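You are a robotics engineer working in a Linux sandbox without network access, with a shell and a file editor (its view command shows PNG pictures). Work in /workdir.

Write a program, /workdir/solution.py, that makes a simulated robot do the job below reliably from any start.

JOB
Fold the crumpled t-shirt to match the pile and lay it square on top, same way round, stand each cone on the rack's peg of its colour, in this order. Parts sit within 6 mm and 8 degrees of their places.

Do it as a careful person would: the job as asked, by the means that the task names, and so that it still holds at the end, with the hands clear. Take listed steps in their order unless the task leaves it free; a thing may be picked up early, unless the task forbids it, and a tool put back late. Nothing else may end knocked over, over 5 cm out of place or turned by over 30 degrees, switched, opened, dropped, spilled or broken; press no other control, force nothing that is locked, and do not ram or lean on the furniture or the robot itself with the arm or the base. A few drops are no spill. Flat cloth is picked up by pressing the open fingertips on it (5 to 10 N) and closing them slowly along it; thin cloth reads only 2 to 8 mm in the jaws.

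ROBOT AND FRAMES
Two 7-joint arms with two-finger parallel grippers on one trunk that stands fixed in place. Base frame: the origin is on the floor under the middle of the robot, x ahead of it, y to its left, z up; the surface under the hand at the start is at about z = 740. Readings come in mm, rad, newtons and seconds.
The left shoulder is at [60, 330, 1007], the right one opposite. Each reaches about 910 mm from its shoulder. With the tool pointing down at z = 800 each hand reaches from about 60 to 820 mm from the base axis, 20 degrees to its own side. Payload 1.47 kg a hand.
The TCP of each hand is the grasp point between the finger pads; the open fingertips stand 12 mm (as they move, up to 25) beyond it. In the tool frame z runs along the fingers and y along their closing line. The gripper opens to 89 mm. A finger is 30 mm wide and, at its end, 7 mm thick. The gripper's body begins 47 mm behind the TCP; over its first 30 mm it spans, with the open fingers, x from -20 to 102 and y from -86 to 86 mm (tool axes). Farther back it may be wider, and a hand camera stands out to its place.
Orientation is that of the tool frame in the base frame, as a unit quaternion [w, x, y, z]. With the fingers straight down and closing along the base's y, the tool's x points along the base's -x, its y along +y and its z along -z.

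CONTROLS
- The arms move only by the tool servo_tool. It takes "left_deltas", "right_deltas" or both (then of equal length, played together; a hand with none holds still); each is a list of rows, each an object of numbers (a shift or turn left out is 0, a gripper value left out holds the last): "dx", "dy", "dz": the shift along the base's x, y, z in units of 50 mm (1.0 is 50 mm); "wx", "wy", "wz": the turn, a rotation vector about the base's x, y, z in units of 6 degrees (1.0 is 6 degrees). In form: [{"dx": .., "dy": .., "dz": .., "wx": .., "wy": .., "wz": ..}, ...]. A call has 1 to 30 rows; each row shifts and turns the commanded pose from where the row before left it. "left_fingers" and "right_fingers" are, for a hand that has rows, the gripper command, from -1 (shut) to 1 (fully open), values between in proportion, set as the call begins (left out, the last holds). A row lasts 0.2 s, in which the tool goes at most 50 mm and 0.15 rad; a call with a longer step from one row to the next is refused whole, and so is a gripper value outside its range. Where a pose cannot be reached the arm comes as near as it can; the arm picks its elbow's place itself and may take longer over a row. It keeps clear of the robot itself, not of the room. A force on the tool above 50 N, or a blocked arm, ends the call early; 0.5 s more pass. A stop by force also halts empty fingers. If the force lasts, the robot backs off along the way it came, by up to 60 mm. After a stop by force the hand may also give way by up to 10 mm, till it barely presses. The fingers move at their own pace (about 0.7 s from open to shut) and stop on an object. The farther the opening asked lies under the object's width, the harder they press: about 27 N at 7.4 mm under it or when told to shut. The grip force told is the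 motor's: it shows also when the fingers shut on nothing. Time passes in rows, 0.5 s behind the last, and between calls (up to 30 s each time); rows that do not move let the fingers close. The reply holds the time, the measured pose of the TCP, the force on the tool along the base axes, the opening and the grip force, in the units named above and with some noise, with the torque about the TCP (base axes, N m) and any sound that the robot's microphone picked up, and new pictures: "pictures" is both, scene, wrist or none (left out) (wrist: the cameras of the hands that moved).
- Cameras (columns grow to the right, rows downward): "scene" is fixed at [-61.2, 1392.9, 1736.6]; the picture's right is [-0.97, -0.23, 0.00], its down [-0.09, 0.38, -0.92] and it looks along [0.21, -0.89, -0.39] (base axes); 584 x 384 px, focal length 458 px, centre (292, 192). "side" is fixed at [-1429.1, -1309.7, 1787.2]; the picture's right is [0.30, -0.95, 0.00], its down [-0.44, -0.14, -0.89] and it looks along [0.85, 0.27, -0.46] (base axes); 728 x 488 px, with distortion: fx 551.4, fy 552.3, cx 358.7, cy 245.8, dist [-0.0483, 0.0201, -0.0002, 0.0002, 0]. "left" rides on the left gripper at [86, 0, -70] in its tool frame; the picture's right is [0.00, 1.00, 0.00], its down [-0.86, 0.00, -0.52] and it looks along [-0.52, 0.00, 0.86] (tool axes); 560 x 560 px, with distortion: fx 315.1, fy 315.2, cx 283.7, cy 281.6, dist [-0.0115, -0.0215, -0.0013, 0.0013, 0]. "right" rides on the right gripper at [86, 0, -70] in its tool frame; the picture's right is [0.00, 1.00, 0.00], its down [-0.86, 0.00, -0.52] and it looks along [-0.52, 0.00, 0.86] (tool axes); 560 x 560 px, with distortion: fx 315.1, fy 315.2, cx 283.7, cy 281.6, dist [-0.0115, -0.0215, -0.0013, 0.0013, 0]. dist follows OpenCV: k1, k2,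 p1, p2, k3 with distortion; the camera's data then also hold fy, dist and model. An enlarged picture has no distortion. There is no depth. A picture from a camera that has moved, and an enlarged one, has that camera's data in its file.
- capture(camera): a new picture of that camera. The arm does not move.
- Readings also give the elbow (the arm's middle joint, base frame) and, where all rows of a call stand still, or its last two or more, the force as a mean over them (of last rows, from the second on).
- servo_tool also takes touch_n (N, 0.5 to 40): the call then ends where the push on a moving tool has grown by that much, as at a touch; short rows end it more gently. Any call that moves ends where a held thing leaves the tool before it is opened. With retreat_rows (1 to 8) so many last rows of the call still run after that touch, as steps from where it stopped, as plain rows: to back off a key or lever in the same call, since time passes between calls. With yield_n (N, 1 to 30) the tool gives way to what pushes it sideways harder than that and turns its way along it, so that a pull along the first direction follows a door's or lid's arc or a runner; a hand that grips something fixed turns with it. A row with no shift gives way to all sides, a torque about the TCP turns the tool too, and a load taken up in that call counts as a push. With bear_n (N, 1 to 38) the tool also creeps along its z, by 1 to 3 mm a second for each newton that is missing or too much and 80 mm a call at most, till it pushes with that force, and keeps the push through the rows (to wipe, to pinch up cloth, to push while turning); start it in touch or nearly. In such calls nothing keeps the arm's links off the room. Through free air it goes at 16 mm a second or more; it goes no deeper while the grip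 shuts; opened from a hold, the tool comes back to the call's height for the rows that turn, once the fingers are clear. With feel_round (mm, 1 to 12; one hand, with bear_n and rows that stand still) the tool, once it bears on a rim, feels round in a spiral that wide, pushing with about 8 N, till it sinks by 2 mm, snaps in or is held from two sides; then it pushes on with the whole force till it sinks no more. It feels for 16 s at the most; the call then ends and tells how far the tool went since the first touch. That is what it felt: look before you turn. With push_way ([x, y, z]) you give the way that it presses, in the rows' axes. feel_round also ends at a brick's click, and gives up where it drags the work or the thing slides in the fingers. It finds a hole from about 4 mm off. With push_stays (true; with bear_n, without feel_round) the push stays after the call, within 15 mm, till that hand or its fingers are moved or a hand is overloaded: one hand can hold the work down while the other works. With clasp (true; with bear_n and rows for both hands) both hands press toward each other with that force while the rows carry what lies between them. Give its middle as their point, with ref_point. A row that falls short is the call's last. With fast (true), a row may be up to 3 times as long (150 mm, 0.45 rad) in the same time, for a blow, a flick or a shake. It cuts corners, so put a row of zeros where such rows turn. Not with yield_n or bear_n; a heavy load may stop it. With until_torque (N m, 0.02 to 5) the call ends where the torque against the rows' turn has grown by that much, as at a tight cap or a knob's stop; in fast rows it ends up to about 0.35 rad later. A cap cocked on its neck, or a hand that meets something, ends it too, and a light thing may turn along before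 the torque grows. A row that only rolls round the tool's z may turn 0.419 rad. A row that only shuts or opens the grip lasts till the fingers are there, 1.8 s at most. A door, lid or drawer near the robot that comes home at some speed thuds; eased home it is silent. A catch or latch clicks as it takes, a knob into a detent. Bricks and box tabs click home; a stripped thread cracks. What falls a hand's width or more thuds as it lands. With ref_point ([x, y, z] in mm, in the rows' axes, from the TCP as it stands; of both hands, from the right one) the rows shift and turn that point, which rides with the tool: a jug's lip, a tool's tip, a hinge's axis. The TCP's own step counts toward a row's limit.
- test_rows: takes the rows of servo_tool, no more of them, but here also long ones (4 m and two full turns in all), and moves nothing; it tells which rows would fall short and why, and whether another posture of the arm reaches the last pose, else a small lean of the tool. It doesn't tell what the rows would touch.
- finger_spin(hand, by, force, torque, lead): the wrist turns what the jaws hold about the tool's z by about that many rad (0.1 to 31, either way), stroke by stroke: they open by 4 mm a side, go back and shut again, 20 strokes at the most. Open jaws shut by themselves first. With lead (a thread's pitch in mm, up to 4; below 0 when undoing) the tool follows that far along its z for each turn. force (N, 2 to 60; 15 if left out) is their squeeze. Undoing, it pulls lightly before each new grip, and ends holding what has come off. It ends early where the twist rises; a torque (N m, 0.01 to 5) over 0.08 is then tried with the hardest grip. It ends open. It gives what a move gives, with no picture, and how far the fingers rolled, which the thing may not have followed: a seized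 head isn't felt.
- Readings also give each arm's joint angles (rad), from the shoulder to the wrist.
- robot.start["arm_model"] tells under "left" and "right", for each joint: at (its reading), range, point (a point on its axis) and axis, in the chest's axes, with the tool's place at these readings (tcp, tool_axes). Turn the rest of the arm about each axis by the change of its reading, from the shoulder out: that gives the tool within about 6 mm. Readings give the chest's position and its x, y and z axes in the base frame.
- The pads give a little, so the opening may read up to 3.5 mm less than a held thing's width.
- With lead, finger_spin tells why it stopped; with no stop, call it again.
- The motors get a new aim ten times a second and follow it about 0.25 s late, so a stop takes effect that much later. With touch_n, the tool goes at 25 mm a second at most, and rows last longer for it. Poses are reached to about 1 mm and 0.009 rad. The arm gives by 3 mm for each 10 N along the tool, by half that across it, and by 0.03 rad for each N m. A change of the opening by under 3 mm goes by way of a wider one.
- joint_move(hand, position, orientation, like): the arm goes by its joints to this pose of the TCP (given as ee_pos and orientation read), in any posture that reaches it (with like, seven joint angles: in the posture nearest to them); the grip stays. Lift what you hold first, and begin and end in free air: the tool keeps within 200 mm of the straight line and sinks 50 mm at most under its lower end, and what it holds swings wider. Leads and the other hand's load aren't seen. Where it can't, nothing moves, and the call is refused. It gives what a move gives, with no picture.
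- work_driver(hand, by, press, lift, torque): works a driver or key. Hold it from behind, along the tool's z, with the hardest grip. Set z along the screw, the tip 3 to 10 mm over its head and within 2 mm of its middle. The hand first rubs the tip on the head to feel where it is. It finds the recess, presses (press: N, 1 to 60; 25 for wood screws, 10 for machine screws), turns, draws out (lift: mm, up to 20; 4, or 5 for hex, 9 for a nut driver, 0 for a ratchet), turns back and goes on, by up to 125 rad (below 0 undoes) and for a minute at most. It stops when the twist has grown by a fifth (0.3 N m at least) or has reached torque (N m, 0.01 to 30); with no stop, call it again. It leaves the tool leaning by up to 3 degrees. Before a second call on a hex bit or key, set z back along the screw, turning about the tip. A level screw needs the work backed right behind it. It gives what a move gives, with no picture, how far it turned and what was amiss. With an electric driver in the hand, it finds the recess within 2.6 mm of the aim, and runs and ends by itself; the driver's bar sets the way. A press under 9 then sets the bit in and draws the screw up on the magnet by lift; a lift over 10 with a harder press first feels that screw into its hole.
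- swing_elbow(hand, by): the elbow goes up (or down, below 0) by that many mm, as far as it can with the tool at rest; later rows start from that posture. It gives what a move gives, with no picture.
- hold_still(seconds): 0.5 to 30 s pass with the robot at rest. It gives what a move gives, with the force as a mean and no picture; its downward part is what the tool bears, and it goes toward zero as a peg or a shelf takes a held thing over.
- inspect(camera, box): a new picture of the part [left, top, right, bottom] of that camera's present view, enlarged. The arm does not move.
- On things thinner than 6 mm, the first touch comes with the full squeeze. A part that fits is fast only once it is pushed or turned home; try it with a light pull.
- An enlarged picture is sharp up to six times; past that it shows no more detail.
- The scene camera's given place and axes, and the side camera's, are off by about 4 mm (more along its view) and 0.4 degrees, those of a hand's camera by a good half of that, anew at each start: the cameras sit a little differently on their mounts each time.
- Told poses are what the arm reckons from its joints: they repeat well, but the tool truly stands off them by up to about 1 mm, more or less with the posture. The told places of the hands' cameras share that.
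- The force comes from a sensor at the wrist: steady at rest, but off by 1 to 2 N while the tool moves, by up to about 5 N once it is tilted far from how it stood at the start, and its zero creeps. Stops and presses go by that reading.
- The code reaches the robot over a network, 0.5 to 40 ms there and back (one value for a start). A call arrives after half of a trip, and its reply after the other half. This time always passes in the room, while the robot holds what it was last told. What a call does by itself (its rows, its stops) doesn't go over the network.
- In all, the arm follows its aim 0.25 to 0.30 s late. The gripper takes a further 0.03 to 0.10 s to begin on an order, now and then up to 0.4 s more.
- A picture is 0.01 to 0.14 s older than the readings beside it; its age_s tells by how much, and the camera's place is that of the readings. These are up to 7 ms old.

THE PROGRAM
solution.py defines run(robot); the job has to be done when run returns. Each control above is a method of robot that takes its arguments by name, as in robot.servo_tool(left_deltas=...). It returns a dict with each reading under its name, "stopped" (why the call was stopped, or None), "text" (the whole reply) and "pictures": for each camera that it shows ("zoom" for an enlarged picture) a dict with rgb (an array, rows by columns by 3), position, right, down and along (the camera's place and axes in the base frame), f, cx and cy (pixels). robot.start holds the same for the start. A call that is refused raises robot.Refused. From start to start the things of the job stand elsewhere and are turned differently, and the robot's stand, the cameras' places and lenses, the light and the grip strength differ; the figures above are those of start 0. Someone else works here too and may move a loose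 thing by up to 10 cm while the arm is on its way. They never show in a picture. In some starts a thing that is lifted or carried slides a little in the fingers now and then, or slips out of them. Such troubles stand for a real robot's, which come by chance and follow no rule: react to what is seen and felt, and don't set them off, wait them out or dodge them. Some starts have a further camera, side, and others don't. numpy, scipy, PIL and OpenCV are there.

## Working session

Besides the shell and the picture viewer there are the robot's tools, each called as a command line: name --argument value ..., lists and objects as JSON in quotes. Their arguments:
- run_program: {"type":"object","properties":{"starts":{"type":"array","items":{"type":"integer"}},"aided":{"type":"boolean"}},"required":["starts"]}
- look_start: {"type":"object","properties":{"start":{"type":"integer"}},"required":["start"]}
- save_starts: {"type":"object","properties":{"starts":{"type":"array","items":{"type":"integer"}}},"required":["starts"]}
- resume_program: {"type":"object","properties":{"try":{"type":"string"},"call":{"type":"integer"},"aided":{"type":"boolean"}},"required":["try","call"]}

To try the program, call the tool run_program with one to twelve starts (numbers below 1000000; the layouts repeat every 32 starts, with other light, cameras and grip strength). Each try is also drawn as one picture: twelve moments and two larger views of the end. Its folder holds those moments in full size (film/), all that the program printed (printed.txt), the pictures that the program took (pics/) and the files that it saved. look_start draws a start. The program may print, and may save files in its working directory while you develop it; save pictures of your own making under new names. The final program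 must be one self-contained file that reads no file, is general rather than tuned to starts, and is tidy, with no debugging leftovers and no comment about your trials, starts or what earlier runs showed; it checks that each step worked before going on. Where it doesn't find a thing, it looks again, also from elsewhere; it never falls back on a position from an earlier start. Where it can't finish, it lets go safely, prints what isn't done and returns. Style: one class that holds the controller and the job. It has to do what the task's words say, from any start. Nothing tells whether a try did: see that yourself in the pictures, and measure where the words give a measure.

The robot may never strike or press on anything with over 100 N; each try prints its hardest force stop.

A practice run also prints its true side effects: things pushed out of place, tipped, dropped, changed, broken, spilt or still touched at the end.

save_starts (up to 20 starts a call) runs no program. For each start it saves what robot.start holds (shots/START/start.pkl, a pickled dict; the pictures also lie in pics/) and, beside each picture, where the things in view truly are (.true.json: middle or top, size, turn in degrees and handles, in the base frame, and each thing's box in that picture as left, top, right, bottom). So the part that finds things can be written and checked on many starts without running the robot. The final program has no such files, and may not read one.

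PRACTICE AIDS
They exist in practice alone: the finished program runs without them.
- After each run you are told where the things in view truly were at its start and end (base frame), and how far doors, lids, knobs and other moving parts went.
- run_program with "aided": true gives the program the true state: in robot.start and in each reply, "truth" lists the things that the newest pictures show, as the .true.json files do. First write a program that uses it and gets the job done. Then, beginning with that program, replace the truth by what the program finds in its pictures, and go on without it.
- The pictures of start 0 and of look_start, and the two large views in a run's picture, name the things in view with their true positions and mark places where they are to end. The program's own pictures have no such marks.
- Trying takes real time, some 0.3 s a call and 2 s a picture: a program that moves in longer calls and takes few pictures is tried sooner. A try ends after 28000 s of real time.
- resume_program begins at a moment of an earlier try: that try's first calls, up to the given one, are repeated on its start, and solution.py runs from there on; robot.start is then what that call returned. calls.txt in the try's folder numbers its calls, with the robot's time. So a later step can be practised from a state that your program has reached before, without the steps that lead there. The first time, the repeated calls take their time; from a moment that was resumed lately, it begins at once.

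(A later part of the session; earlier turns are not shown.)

run_program --starts '[5,8,9,11,14,22,2,17,1,12,24,13]' --aided true

```text
start 5: the program crashed; ended at 51 s after 29 calls; force stops 0; side effects: none; picture: runs/011_start5/film.png
truly, at the start (base frame, mm): teal t-shirt middle [800.0, 443.0, 772.0], its own corners (two of the hem, then the upper outer ends) [[725.0, 469.0, 741.0], [795.0, 449.0, 741.0], [808.0, 333.0, 741.0], [778.0, 535.0, 741.0]], the middle of its top edge [869.0, 390.0, 745.0], 20% lying open; peg rack middle [648.0, -407.0, 768.0], turned -60.0 degrees; batch thread cone middle [333.0, -414.0, 785.0], turned -138.0 degrees; batch thread cone middle [376.0, -494.0, 786.0], turned 14.0 degrees; batch thread cone middle [492.0, -535.0, 782.0], turned 59.0 degrees; batch thread cone middle [427.0, -226.0, 782.0], turned -31.0 degrees; batch thread cone middle [478.0, -426.0, 788.0], turned -12.0 degrees; thread board middle [417.0, -375.0, 743.0], turned -90.0 degrees; folded teal t-shirt middle [481.0, 430.0, 798.0], turned -87.0 degrees; folded teal t-shirt middle [487.0, 426.0, 777.0], turned -86.0 degrees; folded teal t-shirt middle [485.0, 431.0, 756.0], turned -88.0 degrees; t-shirt board middle [485.0, 429.0, 743.0], turned -87.0 degrees
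truly, at the end (base frame, mm): teal t-shirt middle [639.0, 76.0, 747.0], its own corners (two of the hem, then the upper outer ends) [[416.0, 196.0, 742.0], [495.0, -45.0, 742.0], [731.0, -130.0, 759.0], [712.0, 329.0, 741.0]], the middle of its top edge [652.0, 92.0, 742.0], 69% lying open; peg rack middle [648.0, -407.0, 768.0], turned -60.0 degrees; batch thread cone middle [333.0, -414.0, 785.0], turned -138.0 degrees; batch thread cone middle [376.0, -494.0, 786.0], turned 14.0 degrees; batch thread cone middle [492.0, -535.0, 782.0], turned 59.0 degrees; batch thread cone middle [427.0, -226.0, 782.0], turned -31.0 degrees; batch thread cone middle [478.0, -426.0, 788.0], turned -12.0 degrees; elastic spindle middle [487.0, -740.0, 768.0], turned -90.0 degrees; thread board middle [417.0, -375.0, 743.0], turned -90.0 degrees
Traceback (most recent call last):
  File "solution.py", line 722, in run
    left, right = min(j.straight_sides(o, 270, 325), key=lambda h: h[0][0] + h[1][0])
                  ~~~^^^^^^^^^^^^^^^^^^^^^^^^^^^^^^^^^^^^^^^^^^^^^^^^^^^^^^^^^^^^^^^^
ValueError: min() iterable argument is empty

start 8: the program crashed; ended at 51 s after 29 calls; force stops 0; side effects: none; picture: runs/011_start8/film.png
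truly, at the start (base frame, mm): teal t-shirt middle [753.0, 407.0, 772.0], its own corners (two of the hem, then the upper outer ends) [[674.0, 396.0, 741.0], [746.0, 410.0, 741.0], [810.0, 312.0, 741.0], [693.0, 479.0, 741.0]], the middle of its top edge [838.0, 391.0, 745.0], 21% lying open; peg rack middle [670.0, -506.0, 768.0], turned -32.0 degrees; batch thread cone middle [465.0, -563.0, 782.0], turned 157.0 degrees; batch thread cone middle [392.0, -324.0, 788.0], turned -170.0 degrees; batch thread cone middle [438.0, -638.0, 782.0], turned 70.0 degrees; batch thread cone middle [527.0, -347.0, 782.0], turned -80.0 degrees; batch thread cone middle [369.0, -388.0, 788.0], turned 83.0 degrees; thread board middle [417.0, -425.0, 743.0], turned -90.0 degrees; folded teal t-shirt middle [457.0, 350.0, 798.0], turned -92.0 degrees; folded teal t-shirt middle [460.0, 342.0, 777.0], turned -91.0 degrees; folded teal t-shirt middle [461.0, 350.0, 756.0], turned -94.0 degrees; t-shirt board middle [461.0, 349.0, 743.0], turned -92.0 degrees
truly, at the end (base frame, mm): teal t-shirt middle [651.0, 6.0, 748.0], its own corners (two of the hem, then the upper outer ends) [[440.0, 141.0, 742.0], [501.0, -111.0, 742.0], [724.0, -202.0, 754.0], [723.0, 249.0, 741.0]], the middle of its top edge [664.0, 20.0, 742.0], 66% lying open; peg rack middle [670.0, -506.0, 768.0], turned -32.0 degrees; batch thread cone middle [465.0, -563.0, 782.0], turned 157.0 degrees; batch thread cone middle [392.0, -324.0, 788.0], turned -170.0 degrees; batch thread cone middle [438.0, -638.0, 782.0], turned 70.0 degrees; batch thread cone middle [527.0, -347.0, 782.0], turned -80.0 degrees; batch thread cone middle [369.0, -388.0, 788.0], turned 83.0 degrees; thread board middle [417.0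, -425.0, 743.0], turned -90.0 degrees; elastic spindle middle [487.0, -790.0, 768.0], turned -90.0 degrees
truly, parts that move: mailer front wall turns from 90 (shut) to 0 (open) degrees: 0 at the start, 0 to 0 on the way, 0 at the end; mailer right front ear turns from 90 (shut) to 0 (open) degrees: -0 at the start, -0 to -0 on the way, -0 at the end
Traceback (most recent call last):
  File "solution.py", line 722, in run
    left, right = min(j.straight_sides(o, 270, 325), key=lambda h: h[0][0] + h[1][0])
                  ~~~^^^^^^^^^^^^^^^^^^^^^^^^^^^^^^^^^^^^^^^^^^^^^^^^^^^^^^^^^^^^^^^^
ValueError: min() iterable argument is empty

start 9: the program ran to its end; ended at 203 s after 101 calls; force stops 0; side effects: none; picture: runs/011_start9/film.png
truly, at the start (base frame, mm): teal t-shirt middle [648.0, 185.0, 772.0], its own corners (two of the hem, then the upper outer ends) [[569.0, 180.0, 741.0], [641.0, 188.0, 741.0], [697.0, 86.0, 741.0], [594.0, 262.0, 741.0]], the middle of its top edge [732.0, 161.0, 745.0], 20% lying open; peg rack middle [543.0, -518.0, 768.0], turned -130.0 degrees; batch thread cone middle [300.0, -502.0, 785.0], turned 106.0 degrees; batch thread cone middle [387.0, -506.0, 786.0], turned 4.0 degrees; batch thread cone middle [436.0, -683.0, 782.0], turned -24.0 degrees; batch thread cone middle [470.0, -840.0, 782.0], turned 116.0 degrees; batch thread cone middle [218.0, -605.0, 782.0], turned 12.0 degrees; folded teal t-shirt middle [369.0, 164.0, 798.0], turned -85.0 degrees; folded teal t-shirt middle [376.0, 162.0, 777.0], turned -84.0 degrees; folded teal t-shirt middle [374.0, 165.0, 756.0], turned -86.0 degrees; t-shirt board middle [374.0, 163.0, 743.0], turned -85.0 degrees; thread board middle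 [317.0, -625.0, 743.0], turned -90.0 degrees
truly, at the end (base frame, mm): teal t-shirt middle [366.0, 162.0, 830.0], its own corners (two of the hem, then the upper outer ends) [[442.0, 251.0, 816.0], [440.0, 94.0, 811.0], [401.0, 196.0, 834.0], [414.0, 120.0, 842.0]], the middle of its top edge [461.0, 166.0, 810.0], 25% lying open; peg rack middle [543.0, -518.0, 768.0], turned -130.0 degrees; batch thread cone middle [300.0, -502.0, 785.0], turned 106.0 degrees; batch thread cone middle [387.0, -506.0, 786.0], turned 4.0 degrees; batch thread cone middle [436.0, -683.0, 782.0], turned -24.0 degrees; batch thread cone middle [470.0, -840.0, 782.0], turned 116.0 degrees; batch thread cone middle [218.0, -605.0, 782.0], turned 12.0 degrees; folded teal t-shirt middle [369.0, 164.0, 798.0], turned -85.0 degrees; folded teal t-shirt middle [376.0, 162.0, 777.0], turned -84.0 degrees; folded teal t-shirt middle [374.0, 165.0, 756.0], turned -86.0 degrees; t-shirt board middle [374.0, 163.0, 743.0], turned -85.0 degrees; thread board middle [317.0, -625.0, 743.0], turned -90.0 degrees

start 11: the program ran to its end; ended at 208 s after 102 calls; force stops 0; side effects: none; picture: runs/011_start11/film.png
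truly, at the start (base frame, mm): teal t-shirt middle [663.0, 536.0, 772.0], its own corners (two of the hem, then the upper outer ends) [[592.0, 500.0, 741.0], [655.0, 537.0, 741.0], [747.0, 465.0, 741.0], [582.0, 585.0, 741.0]], the middle of its top edge [749.0, 548.0, 745.0], 20% lying open; peg rack middle [527.0, -266.0, 768.0], turned -71.0 degrees; batch thread cone middle [343.0, -164.0, 782.0], turned -12.0 degrees; batch thread cone middle [306.0, -300.0, 788.0], turned 66.0 degrees; batch thread cone middle [264.0, -227.0, 788.0], turned -23.0 degrees; batch thread cone middle [516.0, -479.0, 782.0], turned -173.0 degrees; batch thread cone middle [442.0, -450.0, 782.0], turned 100.0 degrees; thread board middle [317.0, -325.0, 743.0], turned -90.0 degrees; folded teal t-shirt middle [350.0, 471.0, 798.0], turned -93.0 degrees; folded teal t-shirt middle [354.0, 463.0, 777.0], turned -92.0 degrees; folded teal t-shirt middle [355.0, 471.0, 756.0], turned -94.0 degrees; t-shirt board middle [355.0, 470.0, 743.0], turned -93.0 degrees
truly, at the end (base frame, mm): teal t-shirt middle [330.0, 474.0, 824.0], its own corners (two of the hem, then the upper outer ends) [[445.0, 569.0, 815.0], [417.0, 398.0, 823.0], [325.0, 526.0, 819.0], [332.0, 437.0, 821.0]], the middle of its top edge [450.0, 461.0, 816.0], 28% lying open; peg rack middle [527.0, -266.0, 768.0], turned -71.0 degrees; batch thread cone middle [343.0, -164.0, 782.0], turned -12.0 degrees; batch thread cone middle [306.0, -300.0, 788.0], turned 66.0 degrees; batch thread cone middle [264.0, -227.0, 788.0], turned -23.0 degrees; batch thread cone middle [516.0, -479.0, 782.0], turned -173.0 degrees; batch thread cone middle [442.0, -450.0, 782.0], turned 100.0 degrees; folded teal t-shirt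 middle [350.0, 471.0, 798.0], turned -93.0 degrees; folded teal t-shirt middle [353.0, 463.0, 777.0], turned -92.0 degrees; folded teal t-shirt middle [355.0, 471.0, 756.0], turned -94.0 degrees; t-shirt board middle [354.0, 470.0, 743.0], turned -93.0 degrees; elastic spindle middle [387.0, -690.0, 768.0], turned -90.0 degrees; hemmed pair of shorts middle [582.0, -625.0, 771.0], its own corners (two of the hem, then the upper outer ends) [[567.0, -607.0, 741.0], [569.0, -689.0, 741.0], [633.0, -685.0, 743.0], [634.0, -564.0, 742.0]], the middle of its top edge [644.0, -623.0, 741.0], 16% lying open

start 14: the program ran to its end; ended at 214 s after 100 calls; force stops 0; side effects: none; picture: runs/011_start14/film.png
truly, at the start (base frame, mm): teal t-shirt middle [713.0, 476.0, 772.0], its own corners (two of the hem, then the upper outer ends) [[636.0, 495.0, 741.0], [708.0, 482.0, 741.0], [732.0, 367.0, 741.0], [684.0, 566.0, 741.0]], the middle of its top edge [787.0, 430.0, 745.0], 20% lying open; peg rack middle [603.0, -389.0, 768.0], turned 113.0 degrees; batch thread cone middle [303.0, -245.0, 786.0], turned -120.0 degrees; batch thread cone middle [295.0, -506.0, 782.0], turned 18.0 degrees; batch thread cone middle [305.0, -402.0, 786.0], turned -86.0 degrees; batch thread cone middle [410.0, -534.0, 782.0], turned -93.0 degrees; batch thread cone middle [451.0, -408.0, 788.0], turned 170.0 degrees; thread board middle [380.0, -351.0, 743.0], turned -81.0 degrees; folded teal t-shirt middle [420.0, 408.0, 798.0], turned -80.0 degrees; folded teal t-shirt middle [427.0, 407.0, 777.0], turned -79.0 degrees; folded teal t-shirt middle [425.0, 409.0, 756.0], turned -82.0 degrees; t-shirt board middle [425.0, 407.0, 743.0], turned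 -80.0 degrees
truly, at the end (base frame, mm): teal t-shirt middle [370.0, 398.0, 822.0], its own corners (two of the hem, then the upper outer ends) [[459.0, 501.0, 832.0], [444.0, 295.0, 815.0], [347.0, 444.0, 819.0], [364.0, 348.0, 820.0]], the middle of its top edge [500.0, 410.0, 810.0], 28% lying open; peg rack middle [603.0, -389.0, 768.0], turned 113.0 degrees; batch thread cone middle [303.0, -245.0, 786.0], turned -120.0 degrees; batch thread cone middle [295.0, -506.0, 782.0], turned 18.0 degrees; batch thread cone middle [305.0, -402.0, 786.0], turned -86.0 degrees; batch thread cone middle [410.0, -534.0, 782.0], turned -93.0 degrees; batch thread cone middle [451.0, -408.0, 788.0], turned 170.0 degrees; folded teal t-shirt middle [420.0, 408.0, 798.0], turned -80.0 degrees; folded teal t-shirt middle [426.0, 407.0, 777.0], turned -79.0 degrees; folded teal t-shirt middle [424.0, 409.0, 756.0], turned -82.0 degrees; t-shirt board middle [425.0, 407.0, 743.0], turned -80.0 degrees; elastic spindle middle [437.0, -740.0, 768.0], turned -90.0 degrees
truly, parts that move: mailer right inner wall turns from 90 (shut) to 0 (open) degrees: 0 at the start, 0 to 0 on the way, 0 at the end

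start 22: the program ran to its end; ended at 228 s after 105 calls; force stops 0; side effects: none; picture: runs/011_start22/film.png
truly, at the start (base frame, mm): teal t-shirt middle [745.0, 364.0, 772.0], its own corners (two of the hem, then the upper outer ends) [[666.0, 368.0, 741.0], [738.0, 369.0, 741.0], [784.0, 261.0, 741.0], [698.0, 446.0, 741.0]], the middle of its top edge [826.0, 333.0, 745.0], 20% lying open; peg rack middle [616.0, -372.0, 768.0], turned -124.0 degrees; batch thread cone middle [372.0, -322.0, 782.0], turned 53.0 degrees; batch thread cone middle [365.0, -469.0, 788.0], turned -110.0 degrees; batch thread cone middle [349.0, -401.0, 788.0], turned 60.0 degrees; batch thread cone middle [273.0, -538.0, 782.0], turned -80.0 degrees; batch thread cone middle [487.0, -660.0, 782.0], turned -104.0 degrees; thread board middle [367.0, -475.0, 743.0], turned -90.0 degrees; folded teal t-shirt middle [417.0, 324.0, 798.0], turned -104.0 degrees; folded teal t-shirt middle [418.0, 311.0, 777.0], turned -103.0 degrees
truly, at the end (base frame, mm): teal t-shirt middle [414.0, 298.0, 818.0], its own corners (two of the hem, then the upper outer ends) [[446.0, 424.0, 812.0], [461.0, 281.0, 812.0], [463.0, 189.0, 748.0], [462.0, 229.0, 809.0]], the middle of its top edge [546.0, 298.0, 804.0], 31% lying open; peg rack middle [616.0, -372.0, 768.0], turned -124.0 degrees; batch thread cone middle [372.0, -322.0, 782.0], turned 53.0 degrees; batch thread cone middle [365.0, -469.0, 788.0], turned -110.0 degrees; batch thread cone middle [349.0, -401.0, 788.0], turned 60.0 degrees; batch thread cone middle [273.0, -538.0, 782.0], turned -80.0 degrees; batch thread cone middle [487.0, -660.0, 782.0], turned -104.0 degrees; folded teal t-shirt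 middle [417.0, 324.0, 798.0], turned -104.0 degrees; folded teal t-shirt middle [418.0, 311.0, 777.0], turned -103.0 degrees; folded teal t-shirt middle [421.0, 324.0, 756.0], turned -105.0 degrees; t-shirt board middle [421.0, 322.0, 743.0], turned -104.0 degrees; thread board middle [367.0, -475.0, 743.0], turned -90.0 degrees; elastic spindle middle [437.0, -840.0, 768.0], turned -90.0 degrees

start 2: the program ran to its end; ended at 45 s after 22 calls; force stops 0; side effects: none; picture: runs/011_start2/film.png
truly, at the start (base frame, mm): teal t-shirt middle [720.0, 318.0, 772.0], its own corners (two of the hem, then the upper outer ends) [[642.0, 335.0, 741.0], [715.0, 324.0, 741.0], [742.0, 210.0, 741.0], [687.0, 407.0, 741.0]], the middle of its top edge [795.0, 275.0, 745.0], 21% lying open; peg rack middle [626.0, -434.0, 768.0], turned 99.0 degrees; batch thread cone middle [393.0, -318.0, 782.0], turned 147.0 degrees; batch thread cone middle [270.0, -353.0, 782.0], turned -171.0 degrees; batch thread cone middle [404.0, -633.0, 782.0], turned 167.0 degrees; batch thread cone middle [473.0, -441.0, 782.0], turned -50.0 degrees; batch thread cone middle [493.0, -349.0, 782.0], turned -179.0 degrees; folded teal t-shirt middle [428.0, 299.0, 798.0], turned -93.0 degrees; folded teal t-shirt middle [431.0, 290.0, 777.0], turned -92.0 degrees; folded teal t-shirt middle [432.0, 299.0, 756.0], turned -94.0 degrees; thread board middle [367.0, -475.0, 743.0], turned -90.0 degrees; t-shirt board middle [432.0, 297.0, 743.0], turned -93.0 degrees
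truly, at the end (base frame, mm): teal t-shirt middle [462.0, 64.0, 757.0], its own corners (two of the hem, then the upper outer ends) [[548.0, 211.0, 748.0], [462.0, 28.0, 752.0], [438.0, -63.0, 746.0], [547.0, -47.0, 763.0]], the middle of its top edge [494.0, 114.0, 755.0], 33% lying open; peg rack middle [626.0, -434.0, 768.0], turned 99.0 degrees; batch thread cone middle [393.0, -318.0, 782.0], turned 147.0 degrees; batch thread cone middle [270.0, -353.0, 782.0], turned -171.0 degrees; batch thread cone middle [404.0, -633.0, 782.0], turned 167.0 degrees; batch thread cone middle [473.0, -441.0, 782.0], turned -50.0 degrees; batch thread cone middle [493.0, -349.0, 782.0], turned -179.0 degrees; folded teal t-shirt middle [428.0, 299.0, 798.0], turned -93.0 degrees; folded teal t-shirt middle [431.0, 290.0, 777.0], turned -92.0 degrees
truly, parts that move: mailer front wall turns from 90 (shut) to 0 (open) degrees: 0 at the start, 0 to 0 on the way, 0 at the end; mailer right front ear turns from 90 (shut) to 0 (open) degrees: -0 at the start, -0 to -0 on the way, -0 at the end
the cloth got away

start 17: the program ran to its end; ended at 205 s after 104 calls; force stops 0; side effects: none; picture: runs/011_start17/film.png
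truly, at the start (base frame, mm): teal t-shirt middle [790.0, 410.0, 772.0], its own corners (two of the hem, then the upper outer ends) [[714.0, 432.0, 741.0], [785.0, 416.0, 741.0], [803.0, 301.0, 741.0], [764.0, 501.0, 741.0]], the middle of its top edge [861.0, 361.0, 745.0], 20% lying open; peg rack middle [676.0, -446.0, 768.0], turned 102.0 degrees; batch thread cone middle [345.0, -484.0, 782.0], turned -6.0 degrees; batch thread cone middle [429.0, -502.0, 788.0], turned -69.0 degrees; batch thread cone middle [547.0, -492.0, 782.0], turned -54.0 degrees; batch thread cone middle [396.0, -268.0, 756.0], turned 175.0 degrees; batch thread cone middle [412.0, -598.0, 782.0], turned -69.0 degrees; thread board middle [433.0, -438.0, 743.0], turned -94.0 degrees; folded teal t-shirt middle [453.0, 357.0, 798.0], turned -90.0 degrees; folded teal t-shirt middle [459.0, 351.0, 777.0], turned -89.0 degrees; folded teal t-shirt middle [457.0, 357.0, 756.0], turned -92.0 degrees; t-shirt board middle [457.0, 356.0, 743.0], turned -90.0 degrees
truly, at the end (base frame, mm): teal t-shirt middle [424.0, 363.0, 822.0], its own corners (two of the hem, then the upper outer ends) [[508.0, 482.0, 799.0], [516.0, 273.0, 827.0], [397.0, 395.0, 823.0], [428.0, 330.0, 822.0]], the middle of its top edge [557.0, 355.0, 810.0], 29% lying open; peg rack middle [676.0, -446.0, 768.0], turned 102.0 degrees; batch thread cone middle [345.0, -484.0, 782.0], turned -6.0 degrees; batch thread cone middle [429.0, -502.0, 788.0], turned -69.0 degrees; batch thread cone middle [547.0, -492.0, 782.0], turned -54.0 degrees; batch thread cone middle [396.0, -268.0, 756.0], turned 175.0 degrees; batch thread cone middle [412.0, -598.0, 782.0], turned -69.0 degrees; folded teal t-shirt middle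 [452.0, 357.0, 798.0], turned -90.0 degrees; folded teal t-shirt middle [458.0, 351.0, 777.0], turned -89.0 degrees; folded teal t-shirt middle [457.0, 357.0, 756.0], turned -92.0 degrees; t-shirt board middle [457.0, 356.0, 743.0], turned -90.0 degrees; thread board middle [433.0, -438.0, 743.0], turned -94.0 degrees; elastic spindle middle [487.0, -790.0, 768.0], turned -90.0 degrees; mailer front wall middle [609.0, -50.0, 501.0], turned to 0.0 degrees (shut 90.0, open 0.0)
truly, parts that move: mailer front wall turns from 90 (shut) to 0 (open) degrees: 0 at the start, 0 to 0 on the way, 0 at the end; mailer right front ear turns from 90 (shut) to 0 (open) degrees: -0 at the start, -0 to -0 on the way, -0 at the end

start 1: the program ran to its end; ended at 118 s after 62 calls; force stops 2, the hardest at 50 N; side effects: none; picture: runs/011_start1/film.png
truly, at the start (base frame, mm): teal t-shirt middle [686.0, 506.0, 772.0], its own corners (two of the hem, then the upper outer ends) [[607.0, 517.0, 741.0], [680.0, 511.0, 741.0], [715.0, 399.0, 741.0], [647.0, 592.0, 741.0]], the middle of its top edge [763.0, 467.0, 745.0], 21% lying open; peg rack middle [551.0, -276.0, 768.0], turned -137.0 degrees; batch thread cone middle [236.0, -291.0, 786.0], turned 62.0 degrees; batch thread cone middle [270.0, -145.0, 782.0], turned -52.0 degrees; batch thread cone middle [311.0, -154.0, 756.0], turned 4.0 degrees; batch thread cone middle [364.0, -531.0, 782.0], turned 146.0 degrees; batch thread cone middle [279.0, -499.0, 755.0], turned 179.0 degrees; thread board middle [317.0, -325.0, 743.0], turned -90.0 degrees; folded teal t-shirt middle [360.0, 468.0, 798.0], turned -85.0 degrees; folded teal t-shirt middle [366.0, 467.0, 777.0], turned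 -84.0 degrees; folded teal t-shirt middle [364.0, 469.0, 756.0], turned -86.0 degrees; t-shirt board middle [364.0, 468.0, 743.0], turned -85.0 degrees
truly, at the end (base frame, mm): teal t-shirt middle [410.0, 121.0, 751.0], its own corners (two of the hem, then the upper outer ends) [[464.0, 283.0, 752.0], [603.0, 78.0, 755.0], [350.0, -18.0, 751.0], [400.0, 141.0, 767.0]], the middle of its top edge [239.0, 182.0, 742.0], 51% lying open; peg rack middle [551.0, -276.0, 768.0], turned -137.0 degrees; batch thread cone middle [236.0, -291.0, 786.0], turned 62.0 degrees; batch thread cone middle [270.0, -145.0, 782.0], turned -52.0 degrees; batch thread cone middle [311.0, -154.0, 756.0], turned 4.0 degrees; batch thread cone middle [364.0, -531.0, 782.0], turned 146.0 degrees; batch thread cone middle [279.0, -499.0, 755.0], turned 179.0 degrees; thread board middle [317.0, -325.0, 743.0], turned -90.0 degrees; folded teal t-shirt middle [360.0, 468.0, 798.0], turned -85.0 degrees; folded teal t-shirt middle [366.0, 467.0, 777.0], turned -84.0 degrees; folded teal t-shirt middle [364.0, 469.0, 756.0], turned -86.0 degrees; t-shirt board middle [364.0, 468.0, 743.0], turned -85.0 degrees
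the cloth was not caught

start 12: the program crashed; ended at 56 s after 28 calls; force stops 0; side effects: none; picture: runs/011_start12/film.png
truly, at the start (base frame, mm): teal t-shirt middle [725.0, 581.0, 772.0], its own corners (two of the hem, then the upper outer ends) [[651.0, 554.0, 741.0], [718.0, 582.0, 741.0], [800.0, 500.0, 741.0], [651.0, 639.0, 741.0]], the middle of its top edge [812.0, 583.0, 745.0], 21% lying open; peg rack middle [589.0, -339.0, 768.0], turned -1.0 degrees; batch thread cone middle [261.0, -397.0, 782.0], turned -94.0 degrees; batch thread cone middle [323.0, -418.0, 782.0], turned 9.0 degrees; batch thread cone middle [489.0, -499.0, 782.0], turned 84.0 degrees; batch thread cone middle [406.0, -198.0, 788.0], turned -136.0 degrees; batch thread cone middle [578.0, -116.0, 782.0], turned -26.0 degrees; thread board middle [367.0, -275.0, 743.0], turned -90.0 degrees; folded teal t-shirt middle [430.0, 485.0, 798.0], turned -94.0 degrees; folded teal t-shirt middle [433.0, 476.0, 777.0], turned -93.0 degrees
truly, at the end (base frame, mm): teal t-shirt middle [591.0, 148.0, 748.0], its own corners (two of the hem, then the upper outer ends) [[376.0, 275.0, 743.0], [463.0, 69.0, 741.0], [666.0, -45.0, 761.0], [672.0, 391.0, 741.0]], the middle of its top edge [603.0, 163.0, 742.0], 64% lying open; peg rack middle [589.0, -339.0, 768.0], turned -1.0 degrees; batch thread cone middle [261.0, -397.0, 782.0], turned -94.0 degrees; batch thread cone middle [323.0, -418.0, 782.0], turned 9.0 degrees; batch thread cone middle [489.0, -499.0, 782.0], turned 84.0 degrees; batch thread cone middle [406.0, -198.0, 788.0], turned -136.0 degrees; batch thread cone middle [578.0, -116.0, 782.0], turned -26.0 degrees; elastic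 spindle middle [437.0, -640.0, 768.0], turned -90.0 degrees; stock thread cone middle [320.0, -1030.0, 1205.0], turned 90.0 degrees; stock thread cone middle [205.0, -1030.0, 1205.0], turned -170.0 degrees
Traceback (most recent call last):
  File "solution.py", line 722, in run
    left, right = min(j.straight_sides(o, 270, 325), key=lambda h: h[0][0] + h[1][0])
                  ~~~^^^^^^^^^^^^^^^^^^^^^^^^^^^^^^^^^^^^^^^^^^^^^^^^^^^^^^^^^^^^^^^^
ValueError: min() iterable argument is empty

start 24: the program ran to its end; ended at 133 s after 65 calls; force stops 0; side effects: none; picture: runs/011_start24/film.png
truly, at the start (base frame, mm): teal t-shirt middle [825.0, 309.0, 772.0], its own corners (two of the hem, then the upper outer ends) [[749.0, 333.0, 741.0], [820.0, 315.0, 741.0], [836.0, 199.0, 741.0], [801.0, 400.0, 741.0]], the middle of its top edge [895.0, 258.0, 745.0], 21% lying open; peg rack middle [721.0, -456.0, 768.0], turned -33.0 degrees; batch thread cone middle [366.0, -528.0, 782.0], turned -22.0 degrees; batch thread cone middle [490.0, -534.0, 788.0], turned 26.0 degrees; batch thread cone middle [511.0, -440.0, 788.0], turned -46.0 degrees; batch thread cone middle [589.0, -719.0, 782.0], turned 75.0 degrees; batch thread cone middle [446.0, -362.0, 782.0], turned 117.0 degrees; folded teal t-shirt middle [494.0, 258.0, 798.0], turned -89.0 degrees; folded teal t-shirt middle [500.0, 253.0, 777.0], turned -87.0 degrees; folded teal t-shirt middle [499.0, 258.0, 756.0], turned -90.0 degrees; t-shirt board middle [498.0, 256.0, 743.0], turned -89.0 degrees; thread board middle [467.0, -525.0, 743.0], turned -90.0 degrees; elastic spindle middle [537.0, -890.0, 768.0], turned -90.0 degrees
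truly, at the end (base frame, mm): teal t-shirt middle [564.0, -91.0, 749.0], its own corners (two of the hem, then the upper outer ends) [[644.0, 59.0, 751.0], [795.0, -170.0, 753.0], [495.0, -243.0, 749.0], [548.0, -93.0, 766.0]], the middle of its top edge [384.0, -29.0, 742.0], 56% lying open; peg rack middle [721.0, -456.0, 768.0], turned -33.0 degrees; batch thread cone middle [366.0, -528.0, 782.0], turned -22.0 degrees; batch thread cone middle [490.0, -534.0, 788.0], turned 26.0 degrees; batch thread cone middle [511.0, -440.0, 788.0], turned -46.0 degrees; batch thread cone middle [589.0, -719.0, 782.0], turned 75.0 degrees; batch thread cone middle [446.0, -362.0, 782.0], turned 117.0 degrees; thread board middle [467.0, -525.0, 743.0], turned -90.0 degrees
the cloth was not caught

start 13: the program ran to its end; ended at 158 s after 78 calls; force stops 0; side effects: none; picture: runs/011_start13/film.png
truly, at the start (base frame, mm): teal t-shirt middle [691.0, 151.0, 772.0], its own corners (two of the hem, then the upper outer ends) [[613.0, 135.0, 741.0], [684.0, 153.0, 741.0], [753.0, 60.0, 741.0], [626.0, 219.0, 741.0]], the middle of its top edge [777.0, 139.0, 745.0], 21% lying open; peg rack middle [598.0, -675.0, 768.0], turned 176.0 degrees; batch thread cone middle [448.0, -535.0, 786.0], turned 112.0 degrees; batch thread cone middle [370.0, -838.0, 782.0], turned -174.0 degrees; batch thread cone middle [349.0, -487.0, 756.0], turned 7.0 degrees; batch thread cone middle [565.0, -524.0, 782.0], turned 112.0 degrees; batch thread cone middle [522.0, -853.0, 782.0], turned 33.0 degrees; folded teal t-shirt middle [417.0, 111.0, 798.0], turned -83.0 degrees; folded teal t-shirt middle [424.0, 110.0, 777.0], turned -82.0 degrees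; folded teal t-shirt middle [422.0, 112.0, 756.0], turned -84.0 degrees; t-shirt board middle [422.0, 110.0, 743.0], turned -83.0 degrees; thread board middle [382.0, -656.0, 743.0], turned -90.0 degrees
truly, at the end (base frame, mm): teal t-shirt middle [495.0, -259.0, 751.0], its own corners (two of the hem, then the upper outer ends) [[673.0, -219.0, 757.0], [680.0, -277.0, 755.0], [430.0, -235.0, 770.0], [435.0, -304.0, 747.0]], the middle of its top edge [295.0, -266.0, 742.0], 48% lying open; peg rack middle [598.0, -675.0, 768.0], turned 176.0 degrees; batch thread cone middle [448.0, -535.0, 786.0], turned 112.0 degrees; batch thread cone middle [370.0, -838.0, 782.0], turned -174.0 degrees; batch thread cone middle [349.0, -487.0, 756.0], turned 7.0 degrees; batch thread cone middle [565.0, -524.0, 782.0], turned 112.0 degrees; batch thread cone middle [522.0, -853.0, 782.0], turned 33.0 degrees
truly, parts that move: mailer front wall turns from 90 (shut) to 0 (open) degrees: 0 at the start, 0 to 0 on the way, 0 at the end; mailer right front ear turns from 90 (shut) to 0 (open) degrees: -0 at the start, -0 to -0 on the way, -0 at the end; mailer right outer wall turns from 90 (shut) to 0 (open) degrees: 0 at the start, 0 to 0 on the way, 0 at the end; mailer right inner wall turns from 90 (shut) to 0 (open) degrees: 0 at the start, 0 to 0 on the way, 0 at the end
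the cloth is out of reach
```

```bash
cd /workdir
python3 dev/grid.py 011_start9,011_start11,011_start14,011_start22,011_start17 320 d_lay2 e_half f_sides g_pack h_pile i_side
```

```text
(1600, 1920, 3)
```

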